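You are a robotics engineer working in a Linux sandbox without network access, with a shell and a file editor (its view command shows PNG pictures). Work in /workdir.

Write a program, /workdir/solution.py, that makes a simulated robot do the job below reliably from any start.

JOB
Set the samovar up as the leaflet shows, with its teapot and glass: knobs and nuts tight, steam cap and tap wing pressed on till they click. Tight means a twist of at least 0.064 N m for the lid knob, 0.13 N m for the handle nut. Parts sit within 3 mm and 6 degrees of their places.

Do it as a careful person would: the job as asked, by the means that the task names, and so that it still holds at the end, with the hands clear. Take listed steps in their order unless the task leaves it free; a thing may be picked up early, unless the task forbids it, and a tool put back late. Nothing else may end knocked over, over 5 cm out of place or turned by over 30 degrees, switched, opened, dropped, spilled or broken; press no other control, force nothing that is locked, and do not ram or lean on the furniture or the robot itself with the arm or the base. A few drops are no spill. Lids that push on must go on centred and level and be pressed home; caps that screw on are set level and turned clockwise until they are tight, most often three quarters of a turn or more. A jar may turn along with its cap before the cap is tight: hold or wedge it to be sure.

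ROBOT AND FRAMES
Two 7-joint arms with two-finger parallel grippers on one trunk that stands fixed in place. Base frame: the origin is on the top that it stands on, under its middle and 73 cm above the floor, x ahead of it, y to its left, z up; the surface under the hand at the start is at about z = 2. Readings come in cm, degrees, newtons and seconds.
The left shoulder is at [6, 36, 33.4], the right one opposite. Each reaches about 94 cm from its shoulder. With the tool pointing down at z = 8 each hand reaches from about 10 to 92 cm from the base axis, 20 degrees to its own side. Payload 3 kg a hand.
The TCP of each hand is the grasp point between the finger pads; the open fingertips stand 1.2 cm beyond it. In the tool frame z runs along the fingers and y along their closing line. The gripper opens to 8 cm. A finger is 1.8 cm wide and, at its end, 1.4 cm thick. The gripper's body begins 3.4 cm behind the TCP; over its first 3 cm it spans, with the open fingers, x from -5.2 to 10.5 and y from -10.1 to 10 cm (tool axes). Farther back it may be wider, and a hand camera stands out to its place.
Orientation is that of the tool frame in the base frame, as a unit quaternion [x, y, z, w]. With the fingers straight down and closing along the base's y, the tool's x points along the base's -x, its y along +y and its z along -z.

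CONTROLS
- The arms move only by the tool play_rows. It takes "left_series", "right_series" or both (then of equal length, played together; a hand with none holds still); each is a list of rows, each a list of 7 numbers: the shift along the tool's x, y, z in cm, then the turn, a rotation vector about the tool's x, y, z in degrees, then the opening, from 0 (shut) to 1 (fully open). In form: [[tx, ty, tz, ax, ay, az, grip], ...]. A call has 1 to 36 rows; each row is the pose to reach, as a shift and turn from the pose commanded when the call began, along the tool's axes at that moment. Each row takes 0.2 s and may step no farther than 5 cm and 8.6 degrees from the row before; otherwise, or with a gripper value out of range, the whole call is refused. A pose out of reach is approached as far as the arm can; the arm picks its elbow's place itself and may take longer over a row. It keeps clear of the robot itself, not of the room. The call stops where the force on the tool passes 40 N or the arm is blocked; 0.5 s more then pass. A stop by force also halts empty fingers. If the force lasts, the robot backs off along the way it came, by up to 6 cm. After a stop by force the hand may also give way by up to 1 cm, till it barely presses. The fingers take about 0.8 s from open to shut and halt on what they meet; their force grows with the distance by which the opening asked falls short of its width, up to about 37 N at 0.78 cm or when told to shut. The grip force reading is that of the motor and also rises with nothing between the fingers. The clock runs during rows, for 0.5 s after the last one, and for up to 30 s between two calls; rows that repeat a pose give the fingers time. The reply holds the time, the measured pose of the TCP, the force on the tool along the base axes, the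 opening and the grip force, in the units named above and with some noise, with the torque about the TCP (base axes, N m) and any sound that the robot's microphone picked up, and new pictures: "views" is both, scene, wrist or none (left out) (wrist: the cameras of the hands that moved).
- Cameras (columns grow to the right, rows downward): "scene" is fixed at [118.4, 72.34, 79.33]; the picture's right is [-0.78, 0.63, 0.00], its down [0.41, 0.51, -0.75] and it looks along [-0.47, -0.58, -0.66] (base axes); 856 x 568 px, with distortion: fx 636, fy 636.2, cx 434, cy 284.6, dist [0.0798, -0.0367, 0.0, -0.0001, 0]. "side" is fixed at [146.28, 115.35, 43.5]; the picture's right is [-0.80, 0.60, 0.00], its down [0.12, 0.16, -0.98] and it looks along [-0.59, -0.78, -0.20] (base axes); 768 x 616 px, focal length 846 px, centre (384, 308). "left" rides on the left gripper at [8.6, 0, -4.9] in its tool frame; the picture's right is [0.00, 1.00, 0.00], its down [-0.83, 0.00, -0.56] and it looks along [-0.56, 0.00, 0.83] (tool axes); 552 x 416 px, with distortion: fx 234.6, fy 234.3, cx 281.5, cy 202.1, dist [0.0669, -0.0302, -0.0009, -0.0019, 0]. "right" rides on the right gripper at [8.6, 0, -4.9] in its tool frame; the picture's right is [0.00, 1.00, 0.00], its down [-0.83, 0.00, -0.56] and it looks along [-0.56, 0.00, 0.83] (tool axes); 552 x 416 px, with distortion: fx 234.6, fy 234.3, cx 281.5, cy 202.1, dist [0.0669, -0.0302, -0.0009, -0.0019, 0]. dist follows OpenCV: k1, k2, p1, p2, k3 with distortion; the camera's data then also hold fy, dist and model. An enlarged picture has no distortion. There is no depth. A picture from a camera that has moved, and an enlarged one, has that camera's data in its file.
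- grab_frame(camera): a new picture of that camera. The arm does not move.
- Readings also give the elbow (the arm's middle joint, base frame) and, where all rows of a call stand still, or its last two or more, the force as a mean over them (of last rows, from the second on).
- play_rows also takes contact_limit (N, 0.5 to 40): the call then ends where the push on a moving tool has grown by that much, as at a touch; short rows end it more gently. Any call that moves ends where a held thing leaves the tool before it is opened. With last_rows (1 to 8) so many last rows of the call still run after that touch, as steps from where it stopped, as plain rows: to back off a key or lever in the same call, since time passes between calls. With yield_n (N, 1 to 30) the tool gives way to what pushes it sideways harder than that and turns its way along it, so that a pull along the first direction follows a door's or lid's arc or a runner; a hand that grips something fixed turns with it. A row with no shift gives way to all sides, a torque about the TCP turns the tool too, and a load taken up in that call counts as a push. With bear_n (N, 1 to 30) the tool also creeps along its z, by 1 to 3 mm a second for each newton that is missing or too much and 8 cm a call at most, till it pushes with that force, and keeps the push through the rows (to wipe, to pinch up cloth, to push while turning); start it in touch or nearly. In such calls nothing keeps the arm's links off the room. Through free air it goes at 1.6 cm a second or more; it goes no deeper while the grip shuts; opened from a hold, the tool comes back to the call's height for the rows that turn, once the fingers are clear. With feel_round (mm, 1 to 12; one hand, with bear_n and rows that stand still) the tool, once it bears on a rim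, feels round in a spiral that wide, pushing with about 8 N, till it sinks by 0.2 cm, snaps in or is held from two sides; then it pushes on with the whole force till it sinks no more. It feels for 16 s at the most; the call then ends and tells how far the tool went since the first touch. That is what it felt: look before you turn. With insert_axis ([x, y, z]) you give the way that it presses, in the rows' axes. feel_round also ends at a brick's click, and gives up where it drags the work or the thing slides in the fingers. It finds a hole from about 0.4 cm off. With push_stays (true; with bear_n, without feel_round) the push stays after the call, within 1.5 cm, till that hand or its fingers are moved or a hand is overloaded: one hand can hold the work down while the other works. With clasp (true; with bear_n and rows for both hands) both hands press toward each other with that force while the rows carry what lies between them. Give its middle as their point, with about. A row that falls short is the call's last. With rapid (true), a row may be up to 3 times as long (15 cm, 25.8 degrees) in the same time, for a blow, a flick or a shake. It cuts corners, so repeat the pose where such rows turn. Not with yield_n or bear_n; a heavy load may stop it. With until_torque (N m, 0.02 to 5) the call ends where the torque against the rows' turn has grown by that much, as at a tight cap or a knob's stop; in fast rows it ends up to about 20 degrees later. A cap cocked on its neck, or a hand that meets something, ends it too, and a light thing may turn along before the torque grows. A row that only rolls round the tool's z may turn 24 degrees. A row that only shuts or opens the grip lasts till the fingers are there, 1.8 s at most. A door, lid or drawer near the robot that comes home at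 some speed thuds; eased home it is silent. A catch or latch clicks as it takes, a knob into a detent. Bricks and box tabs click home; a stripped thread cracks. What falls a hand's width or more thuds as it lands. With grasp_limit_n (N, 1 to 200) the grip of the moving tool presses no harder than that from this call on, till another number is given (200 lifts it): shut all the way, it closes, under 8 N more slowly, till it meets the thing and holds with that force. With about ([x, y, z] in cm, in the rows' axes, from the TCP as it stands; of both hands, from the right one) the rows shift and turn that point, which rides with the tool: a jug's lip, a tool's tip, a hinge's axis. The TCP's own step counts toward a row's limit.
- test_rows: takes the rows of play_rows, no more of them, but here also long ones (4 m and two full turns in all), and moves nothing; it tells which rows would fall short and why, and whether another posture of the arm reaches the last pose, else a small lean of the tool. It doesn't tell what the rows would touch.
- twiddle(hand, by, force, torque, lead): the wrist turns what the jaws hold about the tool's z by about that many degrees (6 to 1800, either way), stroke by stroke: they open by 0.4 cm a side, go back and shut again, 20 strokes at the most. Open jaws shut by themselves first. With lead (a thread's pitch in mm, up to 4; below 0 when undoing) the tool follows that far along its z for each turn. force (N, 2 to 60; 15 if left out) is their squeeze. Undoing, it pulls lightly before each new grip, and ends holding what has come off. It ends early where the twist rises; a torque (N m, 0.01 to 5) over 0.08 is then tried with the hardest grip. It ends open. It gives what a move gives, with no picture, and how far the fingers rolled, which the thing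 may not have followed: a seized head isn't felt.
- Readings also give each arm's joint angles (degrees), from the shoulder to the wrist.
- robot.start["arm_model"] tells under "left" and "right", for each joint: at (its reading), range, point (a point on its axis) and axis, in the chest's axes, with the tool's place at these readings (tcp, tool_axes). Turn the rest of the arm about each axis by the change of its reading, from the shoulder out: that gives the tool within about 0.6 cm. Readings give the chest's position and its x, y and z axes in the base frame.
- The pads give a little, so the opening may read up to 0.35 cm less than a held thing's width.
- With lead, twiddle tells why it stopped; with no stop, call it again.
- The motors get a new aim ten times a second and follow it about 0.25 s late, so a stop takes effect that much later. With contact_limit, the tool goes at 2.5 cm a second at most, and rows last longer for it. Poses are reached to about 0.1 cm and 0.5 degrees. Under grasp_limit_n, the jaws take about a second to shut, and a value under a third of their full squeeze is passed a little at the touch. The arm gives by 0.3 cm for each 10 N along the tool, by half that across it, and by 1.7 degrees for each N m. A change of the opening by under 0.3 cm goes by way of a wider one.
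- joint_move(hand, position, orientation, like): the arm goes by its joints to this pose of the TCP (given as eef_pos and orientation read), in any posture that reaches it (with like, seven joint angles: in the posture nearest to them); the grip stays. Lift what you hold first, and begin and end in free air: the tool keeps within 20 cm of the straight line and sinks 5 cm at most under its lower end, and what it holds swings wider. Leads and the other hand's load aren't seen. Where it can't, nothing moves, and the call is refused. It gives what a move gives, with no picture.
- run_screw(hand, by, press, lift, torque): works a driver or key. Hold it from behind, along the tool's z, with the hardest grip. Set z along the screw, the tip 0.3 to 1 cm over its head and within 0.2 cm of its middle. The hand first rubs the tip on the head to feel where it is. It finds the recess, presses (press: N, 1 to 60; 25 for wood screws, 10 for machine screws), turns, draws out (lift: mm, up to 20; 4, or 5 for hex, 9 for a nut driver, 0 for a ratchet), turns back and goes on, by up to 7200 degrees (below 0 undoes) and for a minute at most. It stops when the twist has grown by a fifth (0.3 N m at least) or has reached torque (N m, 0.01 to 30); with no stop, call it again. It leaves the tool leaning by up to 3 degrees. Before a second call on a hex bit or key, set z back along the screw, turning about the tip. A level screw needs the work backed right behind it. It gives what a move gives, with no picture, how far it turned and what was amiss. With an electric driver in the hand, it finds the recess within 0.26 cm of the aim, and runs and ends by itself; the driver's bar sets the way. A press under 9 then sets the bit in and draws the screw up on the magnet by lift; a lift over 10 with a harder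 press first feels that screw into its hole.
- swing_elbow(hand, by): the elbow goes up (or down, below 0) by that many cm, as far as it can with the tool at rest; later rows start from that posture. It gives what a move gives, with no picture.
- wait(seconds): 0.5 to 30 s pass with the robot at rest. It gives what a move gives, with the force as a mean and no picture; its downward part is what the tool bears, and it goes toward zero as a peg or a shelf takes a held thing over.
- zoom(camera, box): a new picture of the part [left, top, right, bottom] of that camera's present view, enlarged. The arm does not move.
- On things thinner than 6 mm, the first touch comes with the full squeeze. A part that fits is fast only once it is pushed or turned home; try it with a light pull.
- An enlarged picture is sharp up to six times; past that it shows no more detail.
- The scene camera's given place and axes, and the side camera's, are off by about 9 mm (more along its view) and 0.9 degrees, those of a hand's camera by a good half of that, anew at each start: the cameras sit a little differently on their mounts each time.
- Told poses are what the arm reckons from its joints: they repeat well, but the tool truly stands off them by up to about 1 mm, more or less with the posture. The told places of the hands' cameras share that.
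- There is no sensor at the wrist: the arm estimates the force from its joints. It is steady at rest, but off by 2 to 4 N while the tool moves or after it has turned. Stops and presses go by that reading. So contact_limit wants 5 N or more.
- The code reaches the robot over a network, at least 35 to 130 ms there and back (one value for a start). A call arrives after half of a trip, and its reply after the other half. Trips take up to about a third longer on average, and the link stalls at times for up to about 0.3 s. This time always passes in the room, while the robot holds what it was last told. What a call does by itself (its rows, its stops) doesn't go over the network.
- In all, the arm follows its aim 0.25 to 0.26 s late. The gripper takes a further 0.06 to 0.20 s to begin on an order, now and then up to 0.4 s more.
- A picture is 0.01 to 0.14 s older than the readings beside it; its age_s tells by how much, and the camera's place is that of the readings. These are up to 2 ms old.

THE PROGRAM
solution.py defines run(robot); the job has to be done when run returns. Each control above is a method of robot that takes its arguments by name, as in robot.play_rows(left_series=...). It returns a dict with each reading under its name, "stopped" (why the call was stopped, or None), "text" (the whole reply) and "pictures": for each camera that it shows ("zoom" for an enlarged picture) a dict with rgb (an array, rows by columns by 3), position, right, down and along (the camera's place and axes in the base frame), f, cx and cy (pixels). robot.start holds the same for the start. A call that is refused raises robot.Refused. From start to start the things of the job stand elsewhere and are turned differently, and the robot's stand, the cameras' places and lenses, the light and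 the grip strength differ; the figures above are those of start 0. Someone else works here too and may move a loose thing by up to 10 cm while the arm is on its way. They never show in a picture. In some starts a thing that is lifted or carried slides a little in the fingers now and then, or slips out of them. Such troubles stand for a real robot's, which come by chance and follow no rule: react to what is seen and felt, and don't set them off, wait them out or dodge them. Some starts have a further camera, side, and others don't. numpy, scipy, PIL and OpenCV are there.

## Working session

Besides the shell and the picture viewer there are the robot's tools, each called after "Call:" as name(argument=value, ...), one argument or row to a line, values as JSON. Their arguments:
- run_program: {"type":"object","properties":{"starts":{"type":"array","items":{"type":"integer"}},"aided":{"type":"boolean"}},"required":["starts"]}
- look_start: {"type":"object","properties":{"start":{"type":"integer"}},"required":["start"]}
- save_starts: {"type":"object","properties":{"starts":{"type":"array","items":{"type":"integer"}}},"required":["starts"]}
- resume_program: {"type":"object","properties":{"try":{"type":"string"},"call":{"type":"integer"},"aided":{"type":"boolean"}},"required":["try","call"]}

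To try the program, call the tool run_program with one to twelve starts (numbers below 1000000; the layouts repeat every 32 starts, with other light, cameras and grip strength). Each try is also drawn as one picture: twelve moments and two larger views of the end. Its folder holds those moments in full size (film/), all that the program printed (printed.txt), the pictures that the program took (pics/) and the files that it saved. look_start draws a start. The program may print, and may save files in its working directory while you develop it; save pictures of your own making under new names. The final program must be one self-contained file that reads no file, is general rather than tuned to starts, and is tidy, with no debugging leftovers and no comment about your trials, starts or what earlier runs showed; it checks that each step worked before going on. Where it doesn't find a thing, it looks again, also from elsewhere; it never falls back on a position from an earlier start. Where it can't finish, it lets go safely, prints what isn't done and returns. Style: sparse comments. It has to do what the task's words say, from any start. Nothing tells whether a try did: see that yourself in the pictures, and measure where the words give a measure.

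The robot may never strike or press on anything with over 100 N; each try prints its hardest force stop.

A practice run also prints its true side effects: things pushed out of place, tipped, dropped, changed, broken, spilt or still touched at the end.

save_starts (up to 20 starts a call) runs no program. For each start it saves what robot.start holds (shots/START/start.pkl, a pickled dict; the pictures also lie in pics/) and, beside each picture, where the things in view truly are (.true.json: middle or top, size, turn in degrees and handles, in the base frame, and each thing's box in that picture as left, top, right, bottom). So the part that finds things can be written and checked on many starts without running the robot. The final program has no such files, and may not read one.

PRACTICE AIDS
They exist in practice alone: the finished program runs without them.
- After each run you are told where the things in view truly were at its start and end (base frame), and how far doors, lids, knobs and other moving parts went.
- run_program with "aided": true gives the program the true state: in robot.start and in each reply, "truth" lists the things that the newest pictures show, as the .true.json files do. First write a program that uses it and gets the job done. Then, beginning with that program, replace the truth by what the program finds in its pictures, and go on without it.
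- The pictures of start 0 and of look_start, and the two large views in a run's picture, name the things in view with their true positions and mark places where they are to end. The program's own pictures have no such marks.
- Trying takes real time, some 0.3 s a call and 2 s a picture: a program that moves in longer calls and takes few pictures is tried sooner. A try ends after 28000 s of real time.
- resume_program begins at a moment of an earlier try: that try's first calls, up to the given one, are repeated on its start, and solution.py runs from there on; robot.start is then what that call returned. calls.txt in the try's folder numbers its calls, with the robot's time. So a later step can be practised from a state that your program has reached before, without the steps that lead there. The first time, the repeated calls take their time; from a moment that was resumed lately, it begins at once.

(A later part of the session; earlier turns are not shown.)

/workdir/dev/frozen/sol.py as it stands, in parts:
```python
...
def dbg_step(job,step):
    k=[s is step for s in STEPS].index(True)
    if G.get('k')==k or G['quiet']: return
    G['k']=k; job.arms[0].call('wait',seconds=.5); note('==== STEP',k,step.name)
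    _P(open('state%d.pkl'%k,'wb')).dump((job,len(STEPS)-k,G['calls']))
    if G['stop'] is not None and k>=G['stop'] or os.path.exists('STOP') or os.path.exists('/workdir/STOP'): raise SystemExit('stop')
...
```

```bash
cd /workdir; cat src/c_parts.py; cat src/h_plan.py
```

```text
# ---------------------------------------------------------------- the samovar's parts

# The body's x runs along the tap, the lid's towards its vent, the teapot's and the holder's towards the handle.
ROD, TAP, RING, VENT, STUD = 10.2, 10.0, (14.0, 5.82), 4.4, 4.6

SHAPES = {
    "peg mat": Deck(
        Slab(oblong(-16, 16, -10.5, 10.5), 0, 0.8),
        turned((1.5, 0.8), (1.5, 2), at=(2.6, -5.9, 0)),
        *[turned((0.2, 0.8), (0.2, 1.6), at=(6.8, y, 0)) for y in (1.2, 7)]),
    "cup mat": Deck(
        Slab(oblong(-16, 16, -10.5, 10.5), 0, 0.8),
        Lathe([(0.65, 0.8), (1, 0.8), (1, 3), (0.65, 3)], (5.1, -7.3, 0))),
    "body": Deck(
        Slab(oblong(-8, 18, -9.5, 9.5, 3), 0, 0.6),
        Slab(oblong(-4.5, 4.5, -4.5, 4.5), 0.6, 1.8),
        turned((3.9, 1.8), (3.9, 2), (2.55, 3.1), (2.35, 4.3), (3, 5.3), (4.8, 6.4), (6.1, 8), (6.8, 10), (7, 12), (6.9, 14),
               (6.5, 15.2), (5.9, 16.1), (5.9, 16.5), (5.5, 16.5), (5.5, 16.1), (6.4, 14), (6.6, 12), (6.3, 10), (5.6, 8.2),
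               (4.4, 7), (3.4, 6.6), (2.57, 6.6), (2.57, 5.8)),
        Lathe([(1.97, 5.8), (2.57, 5.8), (2.57, 8.8), (2.37, 8.8), (1.97, 8.4)]),
        Lathe([(2.22, 0.6), (2.72, 0.6), (2.72, 1.27), (2.42, 1.27), (2.22, 1.07)], (*RING, 0)),
        turned((0.8, 6.7), (1.15, 7), (1.15, 9.8), (0.82, 9.8), (0.65, 9.62), (0.65, 7.4), at=(TAP, 0, 0)),
        Pipe([(6.2, 8.5, 0.65), (9, 8.5, 0.65)]),
        Pipe([(11, 8.5, 0.55), (11.9, 8.5, 0.55), (12.6, 8.3, 0.55), (13.05, 7.8, 0.55), (13.2, 7.1, 0.55), (13.2, 6, 0.55)]),
        Slab(oblong(-0.7, 0.7, 6.9, 11.1), 11.25, 11.75),
        Slab(oblong(-0.7, 0.7, -11.1, -6.9), 11.25, 11.75),
        *[turned((0.28, 11.75), (0.28, 16.7), (0.2, 16.8), at=(0, y, 0)) for y in (ROD, -ROD)]),
    "tube": Shape(Lathe([(1.65, 0), (1.9, 0), (1.9, 15), (1.65, 15)]), step=0.5),
    "lid": Shape(
        Lathe([(2.2, 0.8), (4.9, 0.8), (4.9, 0), (5.25, 0.3), (5.25, 0.8), (6, 0.8), (6, 1.2), (2.4, 1.2), (2.4, 2.8), (2, 2.8), (2, 1)]),
        turned((0.4, 1.2), (0.4, 1.77), (0.25, 1.9), at=(VENT, 0, 0)),
        *[turned((0.25, 1.2), (0.25, 1.94), (0.14, 2.04), at=(0, y, 0)) for y in (STUD, -STUD)],
        step=0.5),
    "cap": Shape(turned((0.42, 0.7), (0.42, 0.12), (0.54, 0), (0.85, 0), (0.85, 1.2), (0.55, 1.5))),
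    "knob": Shape(turned((0.3, 0.8), (0.3, 0.12), (0.42, 0), (0.7, 0), (0.7, 0.85), (0.95, 1.1), (0.95, 2.1), (0.65, 2.4))),
    "grip": Shape(Lathe([(0.48, 0), (0.9, 0), (1.17, 1.6), (1.17, 2.4), (0.9, 4), (0.48, 4)])),
    "nut": Shape(turned((0.35, 1.1), (0.35, 0.12), (0.47, 0), (0.93, 0), (0.93, 1.4), (0.55, 1.8))),
    "spindle": Shape(turned((0.42, 0), (0.6, 0.18), (0.6, 2.1), (0.95, 2.1), (0.95, 3.3), (0.35, 3.3), (0.35, 4), (0.25, 4.1))),
    "wing": Shape(
        turned((0.4, 0.8), (0.4, 0), (0.95, 0), (0.95, 1.2)),
        Slab([(0.65, 1.2), (1.55, 2.55), (1, 3.55), (0, 4.05), (-1, 3.55), (-1.55, 2.55), (-0.65, 1.2)], -0.25, 0.25, "yzx")),
    "crown": Shape(Lathe([(2, 0), (2.43, 0), (2.43, 1.65), (2.85, 2.9), (2.9, 3.8), (2.55, 3.8), (2.35, 3.6), (2.35, 2.9),
                          (2.05, 1.6), (1.5, 1.6), (1.5, 1.4), (2, 1.4)])),
    "teapot": Shape(
        turned((2.25, 0), (2.25, 0.6), (3.2, 0.9), (4, 2.6), (3.9, 3.7), (2.6, 6.1), (2.6, 7), (2.2, 7), (2.2, 6.1), (3.5, 3.6),
               (3.5, 2.6), (2.9, 1.3), (2.4, 1)),
        Pipe([(3.1, 5.2, 0.4), (5, 5.5, 0.4), (5.9, 5.05, 0.4), (6.2, 4.1, 0.4), (6.05, 2.9, 0.4), (5.4, 2.35, 0.4), (3.6, 2, 0.4)]),
        Pipe([(-3.7, 2.8, 0.8), (-5, 3.45, 0.65), (-5.5, 4.3, 0.55), (-6.15, 6, 0.42)]),
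        step=0.5),
    "strainer": Shape(turned((1.85, 0), (2.07, 0.2), (2.07, 4.05), (2.6, 4.05), (2.6, 4.4), (1.97, 4.4), (1.82, 4.25), (1.82, 0.3))),
    "potlid": Shape(turned((1.5, 0), (1.7, 0.2), (1.7, 0.6), (2.5, 0.6), (2.5, 0.9), (1.7, 1.35), (0.55, 1.7), (0.7, 1.9),
                           (0.7, 2.8), (0.4, 3.1))),
    "holder": Shape(
        turned((2.1, 0), (2.1, 3.2), (1.85, 3.08), (1.85, 0.52)),
        Pipe([(2.1, 2.75, 0.2), (3.4, 3.3, 0.2), (3.85, 3, 0.2), (3.95, 2.3, 0.2), (3.73, 1.6, 0.2), (3.3, 1.3, 0.2), (2.1, 1.02, 0.2)])),
    "glass": Shape(turned((1.75, 0), (1.78, 2), (1.58, 3.6), (1.62, 4.4), (2.2, 7.2)), clear=True),
}
PAIRS = ("grip", "knob", "nut")
REVERSIBLE = ("tube", "grip")

# The leaflet's steps: the part, its mate, its seat in the mate's frame, how far above the seat it meets the mate,
# the radius and height of the mouth or post that it meets, and the ways it may face in the body's frame.
Step = collections.namedtuple("Step", "name mate seat entry mouth facings", defaults=[range(0, 360, 10)])
STEPS = [
    Step("tube", "body", (0, 0, 5.8), 3.0, (2.3, 3.0)),
    Step("lid", "tube", (0, 0, 9.95), 4.3, (1.9, 5.1), (0,)),
    Step("cap", "lid", (VENT, 0, 1.2), 0.7, (0.5, 0.7)),
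    *[Step("knob", "lid", (0, y, 1.2), 0.85, (0.5, 0.85)) for y in (-STUD, STUD)],
    *[Step("grip", "body", (0, y, 11.8), 5.0, (0.5, 5.0)) for y in (-ROD, ROD)],
    *[Step("nut", "body", (0, y, 15.8), 1.0, (0.9, 1.0)) for y in (-ROD, ROD)],
    Step("spindle", "body", (TAP, 0, 7.7), 2.1, (1.0, 2.1)),
    Step("wing", "spindle", (0, 0, 3.38), 0.8, (0.9, 0.8), (0, 180)),
    Step("crown", "tube", (0, 0, 13.6), 1.4, (1.9, 1.4)),
    Step("teapot", "crown", (0, 0, 3.2), 0.6, (2.7, 0.6), (90,)),
    Step("strainer", "teapot", (0, 0, 3.0), 4.0, (2.4, 4.0)),
    Step("potlid", "strainer", (0, 0, 3.75), 0.65, (2.3, 0.65)),
    Step("holder", "body", (*RING, 0.6), 0.7, (2.6, 0.7), (90,)),
    Step("glass", "holder", (0, 0, 0.52), 2.7, (2.0, 2.7)),
]
# How far above its seat a fastener comes to rest before it is turned or pressed.
PERCH = collections.defaultdict(float, cap=0.15, wing=0.2, knob=0.33, nut=0.66)
# A thread's pitch, its length in degrees, and the twist that it is tightened to.
THREADS = {"knob": (0.08, 1080, 0.1), "nut": (0.1, 2160, 0.15)}
CLICKING = ("cap", "wing")
# The fingers reach below the strainer's brim, so it is let go this far above its seat.
LET_GO = collections.defaultdict(float, strainer=0.5)

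# One finger in the tool's axes, with the face of its pad at y = 0.
FINGERTIP = [(-0.58, 0.87), (0.9, 0.87), (1.02, 0.78), (1.02, -0.78), (0.9, -0.87), (-0.58, -0.87)]
FINGER = Shape(
    Slab(FINGERTIP, 0, 0.925, "zxy"),
    Slab(FINGERTIP, 0.925, 1.42, "zxy"),
    Slab([(0.78, -0.64), (1.51, -0.64), (2.563, -2.25), (2.563, -4.4), (1.774, -4.4), (1.774, -2.26)], -0.96, 0.96, "yzx"),
    Slab([(1.3, -2.28), (1.774, -2.28), (1.774, -4.4), (1.18, -4.4), (1.18, -2.4)], -0.96, 0.96, "yzx"))
# ---------------------------------------------------------------- routes and grasps

def attitude(arm, tool):
    """A tool pose as position, turn about the upright (within the wrist's range) and lean."""
    lean = align(-UP, tool[:3, 2])
    middle = heading(tool[:3, 3] - 20 * tool[:3, 2] - arm.chain.shoulder) - 45 * arm.side
    turn = heading((lean.T @ tool[:3, :3] @ DOWN)[:, 0])
    return np.r_[tool[:3, 3], middle + wrap(turn - middle), rotvec(lean)]


def from_attitude(a):
    return pose(Rotation.from_rotvec(a[..., 4:], degrees=True).as_matrix() @ rot("z", a[..., 3]) @ DOWN, a[..., :3])


def joint_line(a, b, step=22):
    return np.linspace(a, b, 2 + int(np.abs(b - a).max() / step))


def routes(arm, goal, posture, obstacles):
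    """Ways to the goal over whatever stands between: how much room each lacks, a first leg, postures to take, a last leg."""
    chain, a, b = arm.chain, attitude(arm, arm.tool), attitude(arm, goal)
    t, ramp = np.linspace(0, 1, 2 + int(max(norm(b[:2] - a[:2]) / 1.5, norm(b[3:] - a[3:]) / 9))), np.linspace(0, 1, 6)
    inward = unit((chain.shoulder * [1, 0.5, 0] - (a[:3] + b[:3]) / 2) * [1, 1, 0])
    usual = 1.0 if len(t) < 10 else 2.5
    wanted = min(2.3, *obstacles.leeway(arm, np.array([arm.tool, goal]), np.array([arm.joints, posture]))) - 0.3
    alike = np.clip(obstacles.arm_gap(arm, posture) / 3, 0.4, 2)

    def lack(steps):
        q = np.vstack([joint_line(*pair, 6) for pair in zip(steps, steps[1:])])
        jump = np.abs(np.diff(steps, axis=0)).max() - 40
        return max(jump, wanted - obstacles.leeway(arm, chain.tool(q), q).min(), *(obstacles.headroom(arm, T, 0.6) for T in chain.tool(q)))

    for margin, bow, extra in ((usual, 0, 0), (usual, 8, 0), (usual, 0, 7), (2, 18, 0), (2, 12, 10), (1, 0, 0), (1, 8, 16), (1, -8, 0), (6, 0, 0)):
        way = a + t[:, None] * (b - a)
        way[:, :3] += np.sin(np.pi * t)[:, None] * (bow * inward + extra * UP)
        floor = way[:, 2] + np.maximum([obstacles.headroom(arm, T, margin) for T in from_attitude(way)], 0)
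        way[:, 2] = np.minimum(np.maximum.accumulate(floor), np.maximum.accumulate(floor[::-1])[::-1])
        top = from_attitude(way)
        tools = np.r_[between(arm.tool, top[0], ramp[:-1]), top, between(top[-1], goal, ramp[1:])]
        q = np.array([chain.follow(arm.joints, tools), chain.follow(posture, tools[::-1])[::-1]])
        misses = norm((chain.tool(q) - tools) @ [10, 0, 0, 1])
        before, after = np.maximum(wanted - obstacles.leeway(arm, tools, q), 0) + 0.3 * np.maximum(misses - 0.5, 0)
        before, after = np.maximum.accumulate(before), np.maximum.accumulate(after[::-1])[::-1]
        k = 5 + np.argmin((np.maximum(before, after) + norm(q[0] - q[1]) / 1000)[5:-5])
        if norm(np.subtract(*chain.spheres(q[:, k])[0])).max() < alike:
            yield max(before[k], after[k]), [], [], tools
            continue
        steps = [chain.follow(like, tools[[k, k, k]])[-1] for like in joint_line(*q[:, k])]
        yield max(before[k], after[k], lack(steps)), tools[:k + 1], steps[1:], tools[k + 1:]
        for i, j in ((5 + len(t) // 4, -6 - len(t) // 4), (5, -6)):
            steps = joint_line(q[0, i], q[1, j])
            yield max(before[i], after[j], lack(steps)) + 0.1, tools[:i + 1], steps[1:], tools[j + 1:]


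# For each part, the bands that may be held, the best first: the width between the pads, the height on the axis,
# and how far beyond the TCP that point may lie. The body is held by the ring on its tray.
HOLDS = {
    "body": [(5.44, 1.88, (0,)), (5.44, 2.17, (0,))],
    "tube": [(3.8, 13.5, (0.3, 0.7)), (3.8, 11, (0.3,)), (3.8, 7.5, (0.3,))],
    "lid": [(4.8, 2.3, (0.55, 0.85))],
    "cap": [(1.7, 0.85, (0.6, 0.9, 1.1))],
    "knob": [(1.9, 1.6, (0.6, 0.9, 1.05))],
    "grip": [(2.34, 2.1, (0.3, 0.7, 0.9))],
    "nut": [(1.86, 0.9, (0.55, 0.9, 1.05))],
    "spindle": [(1.9, 2.85, (0.6, 0.9, 1.05))],
    "wing": [(3.1, 2.55, (0.2, 0.6)), (0.5, 2.4, (0.2, 0.6)), (1.9, 0.8, (0.6, 0.9, 1.05))],
    "crown": [(5.8, 3.35, (0.3, 0.7)), (4.86, 0.9, (0.3, 0.7))],
    "teapot": [(5.2, 6.55, (0.7, 1.0))],
    "strainer": [(5.2, 4.22, (0.65,)), (4.14, 2.2, (0.3,)), (4.14, 1, (0.3,))],
    "potlid": [(1.4, 2.35, (0.45, 0.8)), (5, 0.75, (0.6, 0.9))],
    "holder": [(4.2, 2.4, (0.3, 0.7, 1.0)), (4.2, 1, (0.3,))],
    "glass": [(4.4, 7, (0.3, 0.7)), (3.55, 1.5, (0.3, 0.7))],
}


class Grasp:
    """A tool pose in the part's frame that closes across its axis and leans from it by the pitch."""

    def __init__(self, tool, width, pitch, cost, rough=False):
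        self.tool, self.width, self.pitch, self.cost, self.rough = tool, width, pitch, cost, rough
        self.opening = min(width + 1.4, 8.0)


def grasps(name, T, pitches, bands=9):
    side = np.cross(UP, T[:3, 2]) @ T[:3, :3]
    axis, found = (*RING, 0) if name == "body" else (0, 0, 0), []
    for rank, (width, height, depths) in enumerate(HOLDS[name][:bands]):
        turns = np.arange(0, 360, 10) + (heading(side) if tilt(T) > 45 else 0)
        if name == "wing" and rank < 2:
            turns = np.array([0, 180]) + 90 * rank
        offsets = (0, -0.4, 0.4) if tilt(T) > 45 and SHAPES[name].height < 2.5 else (0,)
        for (k, depth), pitch, offset in itertools.product(enumerate(depths), pitches, offsets):
            tools = backed(pose(rot("z", turns) @ DOWN @ rot("y", pitch), UP * (height + offset) + axis), depth)
            found += [Grasp(tool, width, pitch, 1.2 * rank + 0.5 * k + abs(pitch) / 25 + 4 * abs(offset)) for tool in tools]
    return found


def pinches(thing):
    """Rough grasps from every side, good enough to draw a thing out of a tight spot."""
    found = []
    for turn, lean, across, depth in itertools.product(range(0, 360, 6), range(-56, 57, 7), (0, -0.6, 0.6), (0.3, 0.85)):
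        tool = pose(rot("z", turn) @ DOWN @ rot("y", lean), thing.middle) @ pose(p=(across, 0, -depth))
        x, y, z = apply(inv(tool), thing.cloud).T
        width = 2 * np.abs(y[(np.abs(x) < 1.1) & (z < 1.4)]).max(initial=0)
        if 0 < width < 7:
            found.append(Grasp(inv(thing.T) @ tool, width, lean, abs(lean) / 25 + 2 * abs(across) + depth + width / 2, True))
    return found


Plan = collections.namedtuple("Plan", "cost thing arm grasp goal final")


def cheapest(plans):
    return min(filter(None, plans), key=lambda plan: plan.cost, default=None)


def remembered(method):
    """Keeps a planner's answers for arguments that are all but the same."""
    @functools.wraps(method)
    def recall(self, *arguments):
        key = method, *((a.round(2) + 0).tobytes() if isinstance(a, np.ndarray) else a for a in arguments)
            self.known[key] = method(self, *arguments)
    return recall


class Planner:
    """Picks the arm, the grasp and the goal that leave the most room for moving one thing."""

    def __init__(self, scene, arms, thing, *ignored):
        self.scene, self.arms, self.thing = scene, arms, thing
        self.obstacles = scene.obstacles(thing, *ignored)
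        self.known = {}

    @remembered
    def hand_cost(self, tool, opening, way_in):
        obstacles, boxes = self.obstacles, hand_boxes(opening, way_in)
        gap = obstacles.hand_gap(tool, boxes) if obstacles.above_ground(tool, boxes) > 0.05 else 0
        if gap < 0.1 or obstacles.rise(backed(tool, way_in), hand_boxes(opening), 0.05) > 0:
            return np.inf
        return 0.4 / min(gap, 1.5)

    @remembered
    def cost(self, arm, tool, opening, way_in):
        """How awkward it is to come straight down, and then so far along the fingers, to this pose."""
        cost = self.hand_cost(tool, opening, way_in)
        if np.isfinite(cost):
            cost += self.obstacles.posture(arm, tool)[1]
        if np.isfinite(cost) and way_in:
            cost += 0.3 * self.obstacles.posture(arm, shifted(backed(tool, way_in), UP))[1]
        for hand, failed in self.scene.mishaps:
            change = inv(failed) @ tool
            cost += (hand == arm.hand) * 2 * np.exp(-norm(np.r_[change[:3, 3] / 3, rotvec(change[:3, :3]) / 40]) ** 2)
        return cost

    @remembered
    def fits(self, tool, width):
        return box_gap(apply(inv(tool), self.thing.shape.cloud), hand_boxes(width + 0.5, 6, 1.1)) > 0.08

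    def delivery(self, arm, grasp, goals, turn=0.0, bound=np.inf, extra=None):
        """The cheapest of the (penalty, pose) goals for a grasp, as its cost and pose."""
        best = (bound, None)
        for penalty, goal in goals(grasp):
            if penalty + 0.25 < best[0]:
                tool = goal @ grasp.tool
                cost = penalty + self.cost(arm, tool, grasp.width + 0.8, 0 if extra else 4)
                if cost < best[0]:
                    cost += abs(attitude(arm, tool)[3] - turn) / 900 + (extra(self, arm, tool) if extra else 0)
                    best = min(best, (cost, goal), key=lambda option: option[0])
        return best

    def best(self, T, choices, goals, bound, extra=None):
        """The cheapest plan that takes the thing from pose T to one of the goals."""
        tools, best = T @ np.array([g.tool for g in choices]), None
        able = np.flatnonzero(self.obstacles.above_ground(tools, hand_boxes(1)) > 0)
        ranked = [(choices[i].cost + strain, arm, choices[i]) for arm in self.arms if len(able)
                  for i, strain in zip(able, arm.chain.solve(tools[able])[1]) if np.isfinite(strain)]
        for least, arm, grasp in sorted(ranked, key=lambda r: r[0]):
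            if least + 0.6 > bound:
                break
            tool = T @ grasp.tool
            taking = grasp.cost + self.cost(arm, tool, grasp.opening, 6)
            if taking + 0.3 < bound and self.fits(grasp.tool, grasp.width):
                turn = attitude(arm, tool)[3]
                taking += abs(turn - attitude(arm, arm.tool)[3]) / 900
                cost, goal = self.delivery(arm, grasp, goals, turn, bound - taking, extra)
                if goal is not None:
                    best = Plan(taking + cost, self.thing, arm, grasp, goal, bool(extra))
                    bound = 0.96 * best.cost
        return best

    def spots(self):
        return self.scene.free_spots(self.thing, (self.thing.middle + self.scene.named("body")[0].middle) / 2)

    def rests(self, grasp, banned=()):
        """Goals on free spots: upright, or so nearly that the thing stands up by itself, or else lying."""
        shape = self.thing.shape
        tipping = np.degrees(np.arctan2(shape.foot, 0.6 * shape.height))
        for slant, penalty in ((0, 0), (6, 1), (12, 2), (18, 4), (90, 9), (100, 10), (180, 18)):
            lean = grasp.pitch - np.copysign(slant, grasp.pitch)
            if abs(lean) <= 65 and not 0.6 * tipping < slant < 90:
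                Rs = rot("z", np.arange(0, 360, 45.0)) @ DOWN @ rot("y", lean) @ grasp.tool[:3, :3].T
                offsets = Rs @ shape.middle * [1, 1, 0] + UP * (shape.cloud @ Rs[0, 2]).min()
                for rank, spot in enumerate(self.spots):
                    for goal in pose(Rs, spot - offsets):
                        shunned = sum(3 * np.exp(-norm((goal - T)[:3] * [1, 1, 1, 0.2]).sum() / 2) for T in banned)
                        yield penalty + 0.3 * rank + (slant > 45) * (1 + goal[0, 2]) + shunned, goal

    def aside(self, T, banned=()):
        """The cheapest plan that takes the thing from pose T to a free spot."""
        ends = [T, T @ self.thing.shape.flip][:1 + (self.thing.name in REVERSIBLE and tilt(T) > 45)]
        plans = []
        for end in ends:
            pitches = [p for p in np.arange(-180, 181, 7.5) if abs(abs(p) - tilt(end)) < 55]
            plan = self.best(end, grasps(self.thing.name, end, pitches), functools.partial(self.rests, banned=banned), 40)
            if plan:
                grasp = Grasp(inv(T) @ end @ plan.grasp.tool, plan.grasp.width, plan.grasp.pitch, 0)
                plans.append(plan._replace(grasp=grasp, goal=plan.goal @ inv(end) @ T))
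        return cheapest(plans)

    def drawing_out(self):
        """The cheapest plan that takes the thing as it lies to a free spot."""
        thing = self.thing
        turns = pose(rot("z", np.arange(0, 360, 45.0))) @ shifted(thing.T, -np.r_[thing.middle[:2], thing.cloud[:, 2].min()])
        goals = [(0.3 * rank + 1 + goal[0, 2], goal) for rank, spot in enumerate(self.spots) for goal in shifted(turns, spot)]
        return self.best(thing.T, pinches(thing), lambda grasp: goals, 40)

    def towards(self, T, direct, stages=2):
        """The first move of a series that takes the thing from pose T to its seat by way of so many free spots at most."""
        plan, banned = direct(self, T) if tilt(T) < 25 else None, []
        while stages and len(banned) < 2 + 2 * stages and not (plan and plan.cost < 6):
            first = self.aside(T, banned)
            if not first or plan and first.cost + 2 > plan.cost:
                break
            rested = Thing(self.thing.name, first.goal)
            self.scene.drop(rested)
            then = self.towards(rested.T, direct, (stages - 1) * (rested.tilt > 25))
            if then:
                return cheapest([plan, first._replace(cost=first.cost + then.cost + 1)])
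            banned.append(first.goal)
        return plan

    @remembered
    def swing(self, arm, tool):
        """How far the opened hand can roll back and forth about a screwed part."""
        turns = np.arange(-140, 141, 5.0)
        tools = tool @ pose(rot("z", turns))
        q, strain = arm.chain.solve(tools)
        ends = []
        for way in (-1, 1):
            i = middle = len(turns) // 2
            while 0 < i < 2 * middle and strain[i + way] < strain[middle] + 0.4 and np.abs(q[i + way] - q[i]).max() < 60:
                if self.hand_cost(tools[i + way], 2.95, 0) > 1.3:
                    break
                i += way
            ends.append(turns[i])
        return ends
```

```bash
cd /workdir; for d in runs/03[015]_start*; do echo $d; grep -h "VERIFY lid\|VERIFY knob\|mate lid\|measure lid\|==== STEP [234]" $d/log.txt | cut -c1-70 | sed 's/ sup.*//g; s/[0-9]*|[0-9]* //g; s/ at .*//; s/==== STEP//; s/mate lid \[[^]]*\]/m/;s/measure lid .* \([-0-9.]*\)\]/ml \1/' | tr '\n' ';' | cut -c1-500; echo; done; cat runs/035_start34/printed.txt | cut -c1-300 | tail -5; cat dev/lg
```

```text
runs/030_start33
ml -0.02;ml 0.17;VERIFY lid [0.02 -0.01 0.16]; 2 cap;m -0.52;m 0.73; 3 knob;m 0.21;m 0.00;VERIFY knob [0.17 0.08 0.00]; 4 knob;m 1.58;m -0.00;VERIFY knob [0.29 0.07 0.00];m 0.00;VERIFY knob [0.12 0.10 0.00];

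runs/030_start37
ml -0.25;ml 0.22;VERIFY lid [0.04 0.02 0.27]; 2 cap;m 0.09;m 0.00; 3 knob;m 0.37;m 0.00;VERIFY knob [0.02 0.08 0.00]; 4 knob;m -0.58;m -0.00;VERIFY knob [0.10 0.10 0.00];

runs/030_start38
ml 0.26;ml -0.12;VERIFY lid [0.01 0.01 0.00]; 2 cap;m -0.81;m 0.08; 3 knob;m 0.25;m 0.00;VERIFY knob [0.23 0.12 0.00]; 4 knob;m -1.39;m 0.00;VERIFY knob [0.20 0.13 0.00];

runs/030_start39
ml 0.20;ml 0.02;VERIFY lid [0.06 -0.02 0.09]; 2 cap;m -0.40;m 0.00; 3 knob;m 0.37;m 0.00;VERIFY knob [0.03 0.09 0.00]; 4 knob;m -0.14;m 0.00;VERIFY knob [0.16 0.07 0.00];

runs/030_start43
ml -0.11;ml -0.01;VERIFY lid [0.05 0.00 0.26]; 2 cap;m 0.00;m 0.00; 3 knob;m -0.00;m -0.00;VERIFY knob [0.14 0.10 0.00]; 4 knob;m 1.49;m -0.00;VERIFY knob [0.21 0.08 0.00];

runs/030_start48
ml 0.04;ml -0.17;VERIFY lid [0.06 0.01 0.27]; 2 cap;m 0.19;m -0.00; 3 knob;m -0.42;m 0.00;VERIFY knob [0.14 0.08 0.00]; 4 knob;m 1.37;m -0.00;VERIFY knob [0.14 0.07 0.00];

runs/031_start49
ml 0.04;ml -0.84;VERIFY lid [0.02 -0.00 0.84]; 2 cap;m -0.05;m -0.00; 3 knob;m 0.08;m 0.00;VERIFY knob [0.15 0.10 0.00]; 4 knob;m 2.47;m -0.00;VERIFY knob [0.32 0.09 0.00];m 0.00;VERIFY knob [0.11 0.06 0.00];

runs/031_start51
ml 0.26;ml 0.11;VERIFY lid [0.06 0.03 0.04]; 2 cap;m -0.07;m 0.00; 3 knob;m 0.14;m 0.00;VERIFY knob [0.13 0.03 0.00]; 4 knob;m 1.31;m -0.00;VERIFY knob [0.29 0.05 0.00];m 0.00;VERIFY knob [0.27 0.13 0.00];m 0.00;VERIFY knob [0.19 0.08 0.00];

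runs/031_start52
ml 0.02;ml -0.01;VERIFY lid [0.07 -0.05 0.26]; 2 cap;m 0.03;m 0.00; 3 knob;m -0.11;m 0.00;VERIFY knob [0.19 0.02 0.00]; 4 knob;m 2.33;m -0.00;VERIFY knob [0.28 0.01 0.00];m 0.00;VERIFY knob [0.26 0.03 0.00];

runs/031_start58
ml 0.20;ml 0.08;VERIFY lid [0.04 -0.04 0.13]; 2 cap;m -0.14;m 0.00; 3 knob;m 0.14;m 0.00;VERIFY knob [0.17 0.13 0.00]; 4 knob;m 1.54;m -0.00;VERIFY knob [0.33 0.12 0.00];m 0.00;VERIFY knob [0.20 0.03 0.00];

runs/031_start60
ml 0.08;ml -0.89;VERIFY lid [0.03 -0.01 1.08]; 2 cap;m 0.06;m 0.00; 3 knob;m -0.09;m 0.00;VERIFY knob [0.13 0.07 0.00]; 4 knob;m 1.51;m 0.00;VERIFY knob [0.09 0.12 0.00];

runs/031_start63
ml 0.05;ml -0.20;VERIFY lid [0.07 0.04 0.05]; 2 cap;m -0.04;m -0.00; 3 knob;m -0.27;m -0.11;

runs/035_start34
ml -0.10;ml 3.86;VERIFY lid [0.04 0.03 4.00]; 2 cap;m 0.06;m -0.00;m -0.00; 3 knob;m -2.58;m 0.00;VERIFY knob [0.25 0.13 0.00]; 4 knob;m 1.50;m -0.00;VERIFY knob [0.38 0.11 0.00];m 0.00;VERIFY knob [0.33 0.08 0.00];m -0.00;VERIFY knob [0.30 0.04 0.00];

runs/035_start40
ml 0.06;ml -0.31;VERIFY lid [0.07 0.04 0.50]; 2 cap;m -0.24;m -0.00; 3 knob;m 0.22;m 0.00;VERIFY knob [0.13 0.14 0.00]; 4 knob;m 1.28;m 0.00;VERIFY knob [0.25 0.09 0.00];

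runs/035_start47
ml 0.15;ml -0.03;VERIFY lid [0.05 -0.01 0.06]; 2 cap;m 0.30;m 0.00; 3 knob;m -0.52;m 0.00;VERIFY knob [0.12 0.07 0.00]; 4 knob;m 1.20;m -0.00;VERIFY knob [0.21 0.09 0.00];

runs/035_start50
ml 0.03;ml -0.34;VERIFY lid [0.11 0.02 0.15]; 2 cap;m 0.85;m 0.00; 3 knob;m -1.16;m -0.00;VERIFY knob [0.12 0.14 0.00]; 4 knob;m 1.59;m -0.00;VERIFY knob [0.24 0.14 0.00];

runs/035_start54
ml -0.23;ml -0.16;VERIFY lid [0.04 0.01 0.51]; 2 cap;m 0.05;m -0.00; 3 knob;m -0.01;m 0.00;VERIFY knob [0.14 0.09 0.00]; 4 knob;m 1.64;m 0.00;VERIFY knob [0.30 0.06 0.00];m 0.00;VERIFY knob [0.16 0.10 0.00];

runs/035_start64
ml -0.16;ml 0.37;VERIFY lid [0.09 0.04 0.24]; 2 cap;m 1.53;m 0.00;m 0.00; 3 knob;m -3.16;m -0.00;VERIFY knob [0.03 0.14 0.00]; 4 knob;m 1.87;m -0.00;VERIFY knob [0.08 0.12 0.00];

the knob is not where it was; looking again
the knob is not where it was; looking again
the knob is caught; looking again
the knob is caught; looking again
Stopped: debug limit. Not done: knob, grip, grip, nut, nut, spindle, wing, crown, teapot, strainer, potlid, holder, glass.
#!/bin/bash
# lg START [FROM_STEP [TO_STEP]]
d=$(ls -d /workdir/runs/*_start$1 | tail -1)
if [ -n "$2" ]; then sed -n "/STEP $2 /,/STEP ${3:-99} /p" $d/log.txt; else cat $d/log.txt; fi | grep -v '! joint_move.*None None' | sed 's/-0\.00/0/g; s/ 0\.00/ 0/g; s/stopped in row//; s/; the commanded.*//; s/the force on the tool changed by as much as was asked/touch/' | cut -c1-${W:-200}
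```

```bash
cd /workdir; W=170 dev/lg 47 11 15; echo; W=170 dev/lg 47 16 | head -80
```

```text
600|1133 ==== STEP 11 crown
600|1133 PLAN crown seat left cost 1.39 pitch 12 w 5.80 yaw 38 37 cpu 109
607|1149 measure crown [0.08 0.06 0 0.29 -0.55 0] at [53.52 19.00 2.81] tilt 19.55 sup [0.66 0.61] [566, 567, 135] v145,146
610|1155 took [0.00 -0.09 0.03 0.26 -0.30 0.36] gap -0.05 f [-0.30 -0.80 -0.60]
615|1162 mate tube [-0.02 -0.02 -0.01] 0 sup 0.72 v147,148
616|1162 hold 0.02 [0.00 0 0.01 -0.63 0.25 0] gap 5.75 sup 0.61 v149
619|1168 lower [0.06 -0.04 0.02 0.19 -0.05 -0.10] f [-0.70 -0.20 0.80] gap 5.75 True
624|1172 measure crown [-0.01 -0.01 0.03 0 0 0] at [61.09 -3.51 21.43] tilt 0.08 sup [0.66 0.67] [579, 577, 188] v150,151
624|1172 VERIFY crown [0.07 0.03 0]
625|1174 ==== STEP 12 teapot
625|1174 PLAN teapot seat left cost 0.69 pitch 0 w 5.20 yaw -22 57 cpu 111
629|1179 measure teapot [0.08 0.01 0.03 0 0 -0.35] at [57.05 28.57 2.83] tilt 0.45 sup [0.49 0.60] [274, 272, 42] v152,153
632|1184 took [0.01 -0.01 0.03 -0.02 -0.11 0.19] gap -0.03 f [0.00 -1.60 0.60]
637|1192 mate crown [-0.01 0.03 0.03] 0 sup 0.64 v154,155
638|1192 hold 0.13 [0.06 -0.01 0.24 0 -0.04 0.89] gap 5.17 sup 0.66 v156
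641|1197 lower [0.04 -0.03 0.07 -0.02 -0.08 0.14] f [0.30 -0.40 4.00] gap 5.17 False
646|1202 measure teapot [0.04 -0.02 0.05 0 0 2.76] at [61.12 -3.42 24.65] tilt 0.75 sup [0.58 0.49] [302, 321, 65] v157,158
646|1202 VERIFY teapot [0.08 0.05 2.90]
647|1204 ==== STEP 13 strainer
647|1204 PLAN strainer seat left cost 2.59 pitch -30 w 5.20 yaw -9 -32 cpu 113
653|1211 measure strainer [0.01 0.06 0.01 0.71 0.36 0] at [86.51 18.47 2.55] tilt 17.39 sup [0.57 0.55] [394, 393, 79] v159,160
656|1217 took [0.06 0.03 0.02 0.09 0.15 -0.16] gap -0.03 f [-0.60 1.00 0.70]
661|1224 mate teapot [-0.05 -0.03 0.07] -0.22 sup 0.73 v161,162
662|1224 hold 0.17 [0 0.04 -0.03 0.34 -0.41 0] gap 5.17 sup 0.68 v163
665|1232 lower [0.03 0.02 0.02 0.23 0.18 0.03] f [0.20 -0.80 0.90] gap 5.17 False
670|1236 measure strainer [0.04 -0.03 0.01 0 0 0] at [61.12 -3.48 27.61] tilt 0.04 sup [0.65 0.55] [297, 188, 126] v164,165
670|1236 VERIFY strainer [0.06 0.01 0]
671|1238 ==== STEP 14 potlid
671|1238 PLAN potlid seat left cost 0.70 pitch 0 w 1.40 yaw -40 -42 cpu 115
675|1243 measure potlid [0.06 0.02 0.12 0 0 0] at [78.88 42.13 2.12] tilt 0.89 sup [0.78 0.65] [332, 331, 0] v166,167
678|1249 took [0.02 0.02 -0.05 -0.15 -0.07 -0.12] gap -0.08 f [-0.60 0.10 2.00]
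685|1260 mate strainer [-0.05 0.02 0.06] 0 sup 0.54 v168,169
686|1260 hold -0.03 [0.21 -0.01 0.19 0.29 -1.85 0] gap 1.27 sup 0.37 v170
689|1264 lower [0.04 -0.03 0.69 0.05 0.21 -0.09] f [-2.20 0.10 -0.30] gap 1.27 True
690|1266 lower [-0.01 0.02 0.68 0.05 0.21 -0.09] f [0.10 0.90 0.80] gap 1.27 True
691|1283   ! play_rows [61.27 -3.38 34.97] the left tool went since the first touch: [-0.01, 0.21, -0.11]
692|1284 lower [-0.03 0.06 0.53 -0.17 -0.08 0.42] f [-0.10 0.50 -0.10] gap 1.27 True
697|1290 mate strainer [0.20 0.03 0.01] 0 sup 0.57 v171,172
698|1290 hold 0.09 [0.12 0 0.07 0.40 -2.49 -0.01] gap 1.27 sup 0.50 v173
701|1294 lower [0.04 -0.05 0.48 -0.11 -0.21 0.01] f [-0.20 0.60 2.10] gap 1.27 True
702|1296 lower [-0.01 -0.03 0.49 -0.04 0.01 0.02] f [-0.30 0 0] gap 1.27 True
703|1313   ! play_rows [61.29 -3.71 34.82] the left tool went since the first touch: [-0.27, -0.02, -0.13]
704|1314 lower [0.03 0.02 0.36 -0.21 -0.19 0.63] f [-0.30 0 1.30] gap 1.27 True
709|1319 mate strainer [-0.05 -0.16 0.06] 0 sup 0.61 v174,175
710|1319 hold 0.41 [0.05 0.01 0.02 -0.07 -1.16 0] gap 1.27 sup 0 v176
710|1319 PRINT the potlid has shifted in the fingers; looking again
714|1330 lower [0.04 0 0.38 -0.33 -0.19 0.18] f [1.00 -1.80 -1.10] gap 1.27 True
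715|1332 lower [0.05 -0.01 0.38 0.07 -0.07 -0.08] f [-0.10 0.90 1.20] gap 1.27 True
731|1360 SCENE  LACKS [] cpu 118.61
731|1360 PLAN potlid seat right cost 0.76 pitch 0 w 1.40 yaw 64 67 cpu 119
739|1370 measure potlid [-0.03 -0.01 0.07 0 0 0] at [47.28 -20.88 2.07] tilt 0.93 sup [0.72 0.60] [295, 293, 0] v181,182
742|1375 took [-0.03 0.02 -0.06 0.25 0.03 -0.10] gap -0.08 f [-0.20 1.30 -0.40]
749|1385 mate strainer [0.05 -0.03 0.03] 0 sup 0.53 v183,184
750|1385 hold 0.12 [-0.01 0 0.02 0.54 0.91 0] gap 1.32 sup 0.64 v185
753|1391 lower [0.06 -0.01 0.01 0.25 0.18 0.32] f [-0.30 2.40 -0.60] gap 1.32 True
758|1395 measure potlid [-0.02 -0.02 0.06 0 0 0] at [61.31 -3.65 31.41] tilt 0.97 sup [0.60 0.73] [296, 296, 0] v186,187
758|1395 VERIFY potlid [0.05 0.06 0]
759|1396 ==== STEP 15 holder

808|1500 ==== STEP 16 glass
808|1500 PLAN glass stage [65.60 23.26 5.00] t90 left cost 23.23 pitch 112 w 4.40 yaw 91 0 cpu 160
812|1514 measure glass [-0.14 0.21 -0.16 1.61 -5.19 0.02] at [73.42 12.62 4.63] tilt 88.66 sup [0.20 0.28] [0, 0, 0] v197,198
812|1514 PRINT the glass is not where it was; looking again
833|1550 SCENE  LACKS [] cpu 162.49
833|1550 PLAN glass stage [65.60 23.26 5.00] t90 left cost 23.56 pitch -90 w 3.55 yaw -92 -179 cpu 172
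845|1580 measure glass [-0.21 -0.57 0.25 -4.35 1.70 0.07] at [72.65 12.27 3.84] tilt 82.54 sup [0.61 0.70] [128, 47, 32] v203,204
845|1580 replan 0.26
845|1580 PLAN glass stage [65.60 23.26 5.00] t90 left cost 23.49 pitch 97 w 3.55 yaw 88 0 cpu 183
851|1601 measure glass [0.04 -0.11 -0.09 -1.06 -0.10 0] at [72.69 12.34 3.73] tilt 81.48 sup [0.61 0.73] [201, 187, 66] v205,206
854|1607 took [0.01 -0.03 0 0.02 0 0.27] gap -0.09 f [0.00 0.40 -0.40]
858|1616 lower [-0.01 -0.06 -0.03 0.15 -0.11 -0.03] f [2.40 0.20 2.00] gap 3.46 False
860|1619 PLAN glass stage [62.00 23.26 2.80] t0 left cost 7.18 pitch 60 w 4.40 yaw 0 44 cpu 191
870|1637 measure glass [-0.47 0.10 -0.08 -0.51 -1.89 0] at [65.71 23.73 4.54] tilt 86.34 sup [0.75 0.61] [109, 40, 26] v207,208
873|1643 took [0.02 0.04 0.07 0.05 -0.15 0.30] gap -0.20 f [1.00 0.20 1.00]
880|1655 lower [-0.05 0.01 0.08 0.13 0.27 -0.29] f [-0.60 0.30 0.40] gap 4.20 True
882|1658 PLAN glass seat left cost 1.80 pitch 24 w 4.40 yaw 16 57 cpu 196
886|1666 measure glass [0.02 0.03 0.03 0 0 0.01] at [62.01 23.29 2.83] tilt 0.56 sup [0.52 0.62] [158, 195, 70] v209,210
889|1672 took [-0.03 -0.02 0.05 -0.11 0.11 -0.35] gap -0.19 f [1.50 2.10 0.10]
894|1678 mate holder [0.04 -0.05 0.03] -0.43 sup 0.53 v211,212
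895|1678 hold 0.03 [0.01 0.01 0 -0.14 -0.36 0] gap 4.21 sup 0.70 v213
898|1685 lower [0.13 0.02 0.03 0 -0.44 -0.16] f [-1.50 -0.10 0.50] gap 4.21 True
903|1690 measure glass [-0.06 -0.01 0.04 0 0 0] at [75.37 1.60 3.16] tilt 0.07 sup [0.68 0.73] [235, 240, 96] v214,215
903|1690 VERIFY glass [0.07 0.04 0]
906|1696 END cpu 198.13
```

```bash
cd /workdir; W=190 dev/lg 50 9 11; echo; W=190 dev/lg 50 16 | head -60
```

```text
421|810 ==== STEP 9 spindle
421|810 PLAN spindle seat left cost 2.56 pitch 12 w 1.90 yaw -190 -39 cpu 74
430|831 measure spindle [-0.04 -0.05 -0.05 0 0 0] at [85.63 17.80 1.95] tilt 0.26 sup [0.72 0.67] [200, 193, 28] v107,108
434|837 PRINT the fingers were held up on their way to the spindle; looking again
451|867 SCENE glass 66 (83,8) t88 LACKS [] cpu 80.06
451|867 PLAN spindle seat left cost 2.77 pitch -18 w 1.90 yaw -30 -149 cpu 84
457|883 measure spindle [0.03 -0.05 0.01 0 0 0] at [85.68 17.76 2.01] tilt 0.17 sup [0.59 0.64] [218, 215, 0] v113,114
460|889 took [0.00 0.01 0 -0.27 -0.40 0.11] gap -0.14 f [-1.60 0.20 -1.60]
468|900 mate body [-0.03 -0.06 -0.03] 0.07 sup 0.43 v115,116
469|900 hold 0.05 [-0.04 0.01 -0.01 0.10 1.03 0] gap 1.76 sup 0.70 v117
472|908 lower [-0.01 0.02 0.02 0.05 0.15 -0.30] f [-1.30 -0.80 1.10] gap 1.76 True
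477|913 measure spindle [-0.03 0 -0.04 0 0 0] at [69.68 3.36 9.66] tilt 2.47 sup [0.59 0.60] [177, 176, 39] v118,119
477|913 VERIFY spindle [0.04 -0.04 0]
478|914 ==== STEP 10 wing
478|914 PLAN glass stage [52.60 -19.06 4.20] t90 left cost 15.54 pitch -90 w 3.55 yaw -20 -180 cpu 96
484|933 measure glass [0.06 -0.06 0.08 -0.64 -0.35 0] at [79.60 9.54 3.87] tilt 87.43 sup [0.44 0.69] [184, 182, 40] v120,121
487|939 took [-0.06 -0.03 -0.01 0.12 -0.14 -0.23] gap -0.12 f [-1.10 0.80 1.20]
494|956 lower [0.04 -0.05 -0.06 -0.18 -0.27 -0.34] f [2.00 1.50 0.70] gap 3.43 False
496|959 PLAN wing stage [61.00 -26.06 2.80] t0 left cost 6.62 pitch -28 w 3.10 yaw -72 -72 cpu 103
504|975 measure wing [-0.06 -0.04 0.08 0 0 1.25] at [83.89 4.37 2.08] tilt 0.98 sup [0.52 0.54] [177, 180, 0] v122,123
507|981 took [-0.04 0.01 0.01 -0.02 -0.14 -0.22] gap 0.06 f [-0.80 0.80 0.70]
511|991 lower [0.03 -0.04 0.09 -0.22 -0.05 0.01] f [-0.70 -1.30 2.50] gap 3.16 False
513|994 PLAN wing seat right cost 1.34 pitch -12 w 3.10 yaw 118 170 cpu 104
520|1008 measure wing [-0.03 -0.02 0.15 0 0 -3.04] at [60.96 -26.08 2.95] tilt 0.38 sup [0.60 0.57] [251, 248, 2] v124,125
523|1013 took [0.00 -0.01 0.02 -0.16 -0.17 -0.28] gap 0.02 f [-1.40 -2.00 0.10]
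530|1025 mate spindle [-0.03 0.06 0.06] 0 sup 0.69 v126,127
531|1025 hold -0.07 [0.00 0 -0.02 -0.41 -0.92 -0.07] gap 3.12 sup 0.60 v128
534|1030   ! play_rows [69.72 3.36 15.92] snap  11 (right hand): touch
534|1030 lower [0.02 -0.05 0.14 -0.03 0.52 -0.07] f [0.20 0.50 -0.40] gap 3.12 True
535|1032 lower [0.04 -0.06 0.13 -0.15 0.40 -0.17] f [-0.30 -0.70 0.60] gap 3.12 True
540|1036 measure wing [-0.01 0.05 0.11 0 0 0.05] at [69.69 3.40 13.19] tilt 0.56 sup [0.60 0.63] [235, 237, 0] v129,130
540|1036 VERIFY wing [0.04 0.11 0.12]
541|1037 ==== STEP 11 crown

702|1304 ==== STEP 16 glass
702|1304 PLAN glass stage [48.38 -18.06 2.18] t5 right cost 7.93 pitch 67 w 4.40 yaw 0 0 cpu 156
715|1334 measure glass [-0.15 -0.19 -0.21 1.20 -0.80 0] at [52.86 -18.80 3.74] tilt 86.40 sup [0.74 0.72] [327, 167, 83] v174,175
718|1340 took [0.06 -0.08 -0.03 0.11 0.37 -0.10] gap -0.11 f [-2.10 0.60 1.40]
720|1344   ! play_rows [39.46 -18.41 21.69] None  8 (right hand): the arm was blocked (forearm on something outside)
721|1347 PRINT the right arm was held up; looking again
729|1362 lower [-0.02 0.02 -0.04 0.03 0 0.16] f [-0.10 0.10 2.80] gap 4.29 False
745|1388 SCENE  LACKS [] cpu 158.51
745|1388 PLAN glass seat left cost 2.05 pitch 24 w 4.40 yaw 34 59 cpu 164
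753|1407 measure glass [-0.02 0.02 -0.02 0 0 0] at [49.43 -28.01 1.98] tilt 2.03 sup [0.50 0.55] [184, 181, 46] v180,181
756|1412 took [-0.01 -0.03 -0.03 -0.15 -0.09 0.10] gap -0.11 f [0.00 0.30 -0.20]
763|1424 mate holder [0.01 0.05 -0.04] -0.71 sup 0.46 v182,183
764|1424 hold 0.06 [-0.01 0 -0.03 -0.21 -0.30 0] gap 4.29 sup 0.65 v184
767|1432 lower [-0.06 0.02 -0.02 -0.08 -0.06 0.37] f [-0.20 -0.50 -0.10] gap 4.29 True
772|1436 measure glass [0.02 0.02 -0.03 0 0 0.01] at [74.65 8.39 3.09] tilt 1.49 sup [0.68 0.62] [231, 249, 84] v185,186
772|1436 VERIFY glass [0.06 -0.03 0]
775|1443 END cpu 166.18
```

```bash
cd /workdir; grep SCENE runs/035_start50/log.txt | head -1 | cut -c1-700; dev/lc 50 716 726 | cut -c1-260; grep -n "^7[12][0-9]" runs/035_start50/joints.txt | cut -c1-200 | head -20; ls runs/035_start50/film
```

```text
70|55 SCENE peg mat 0 (70,-24), cup mat 0 (69,35), body 60 (60,5), lid 98 (61,-22), teapot 84 (59,41), tube 79 (66,-34), potlid 102 (71,48), glass 94 (74,22), strainer 86 (48,23), crown 85 (62,27), holder 85 (83,31), grip 103 (70,-12), grip 100 (48,-20), nut 93 (83,11), spindle 87 (86,18), wing 84 (84,4), cap 82 (84,-35), nut 81 (88,9), knob 76 (60,-30), knob 75 (74,-33) LACKS [] cpu 27.68
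718|1340 took [0.06 -0.08 -0.03 0.11 0.37 -0.10] gap -0.11 f [-2.10 0.60 1.40]
720|1344   ! play_rows [39.46 -18.41 21.69] None  8 (right hand): the arm was blocked (forearm on something outside)
721|1347 PRINT the right arm was held up; looking again
710:710 -1 1330.2 41.9 16.3 -23.8 147.9 -22.2 -0.3 42.3 20.19 -27.7 61.61 1.4 1.4 -2.4 5.81
711:711 -1 1330.2 41.9 16.3 -23.8 147.9 -22.2 -0.3 42.3 20.19 -27.7 61.61 1.4 1.4 -2.4 5.81
712:712 -1 1331.7 42.0 16.4 -23.9 147.9 -22.2 -0.3 42.3 20.19 -27.7 61.61 1.4 1.5 -2.4 5.81
713:713 -1 1332.7 46.5 16.8 -26.1 148.6 -10.1 -0.8 32.7 19.79 -26.68 61.49 1.1 0.8 -2.3 5.81
714:714 -1 1334.2 70.9 15.7 -43.8 161.4 -8.1 -9.7 37.9 16.09 -24.39 62.2 2.6 1.2 -2.9 5.81
715:715 -1 1334.2 70.9 15.7 -43.8 161.4 -8.1 -9.7 37.9 16.09 -24.39 62.2 2.6 1.2 -2.9 5.81
716:716 -1 1335.8 68.6 16.8 -41.1 160.0 -7.8 -9.2 39.6 16.61 -23.89 61.89 2.2 0.1 -4.0 5.81
717:717 -1 1338.4 56.6 24.7 -30.6 156.1 -10.6 -14.3 42.1 20.29 -21.9 59.19 -3.0 1.4 1.6 5.81
718:718 -1 1340.1 56.9 24.6 -30.6 156.0 -10.5 -13.5 42.1 20.2 -21.91 59.19 -2.1 0.6 1.4 4.29
719:719 -1 1341.9 59.4 21.5 -33.2 156.8 -9.9 -11.1 40.9 19.11 -22.78 60.28 0.1 0.1 -0.1 4.29
720:720 -1 1344.4 74.3 -22.1 -49.1 151.8 -16.3 52.4 40.2 10.11 -44.3 64.7 -0.7 0.6 0.5 4.29
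721:721 -1 1347.0 74.1 2.1 -49.8 159.0 -14.0 11.6 39.3 13.81 -31.51 64.79 0.4 0.6 0.2 4.29
722:722 -1 1348.8 73.2 -2.4 -50.7 158.7 -22.6 15.5 45.2 13.2 -34.1 65.21 0.7 -0.3 -0.4 4.29
723:723 -1 1351.9 45.8 48.3 -45.4 99.4 25.8 110.8 -15.4 29.4 -20.38 50.11 -4.8 1.7 1.5 4.29
724:724 -1 1353.1 35.3 42.1 -32.4 100.2 19.3 107.6 -8.6 30.11 -24.41 52.2 -4.4 1.2 2.7 4.29
725:725 -1 1354.4 20.0 37.7 -14.5 100.8 12.0 104.9 -0.9 30.79 -29.21 53.48 -4.1 1.8 2.7 4.29
726:726 -1 1355.6 6.9 36.6 0.3 101.0 6.6 103.9 5.3 31.31 -32.89 53.79 -4.0 2.4 2.0 4.29
727:727 -1 1356.9 7.0 36.7 0.2 101.1 6.3 103.8 5.0 31.31 -32.8 53.81 -3.6 2.0 2.6 4.29
728:728 -1 1358.1 7.0 38.0 0.2 100.6 6.2 102.9 5.0 31.78 -32.78 53.2 -3.8 0.5 2.2 4.29
729:729 -1 1362.3 7.1 41.4 0.3 99.9 6.2 100.3 4.7 32.91 -32.6 51.6 -0.1 0.1 2.8 4.29
00_0s.png
01_40s.png
02_111s.png
03_161s.png
04_230s.png
05_325s.png
06_506s.png
07_701s.png
08_878s.png
09_1032s.png
10_1279s.png
11_1444s.png
```

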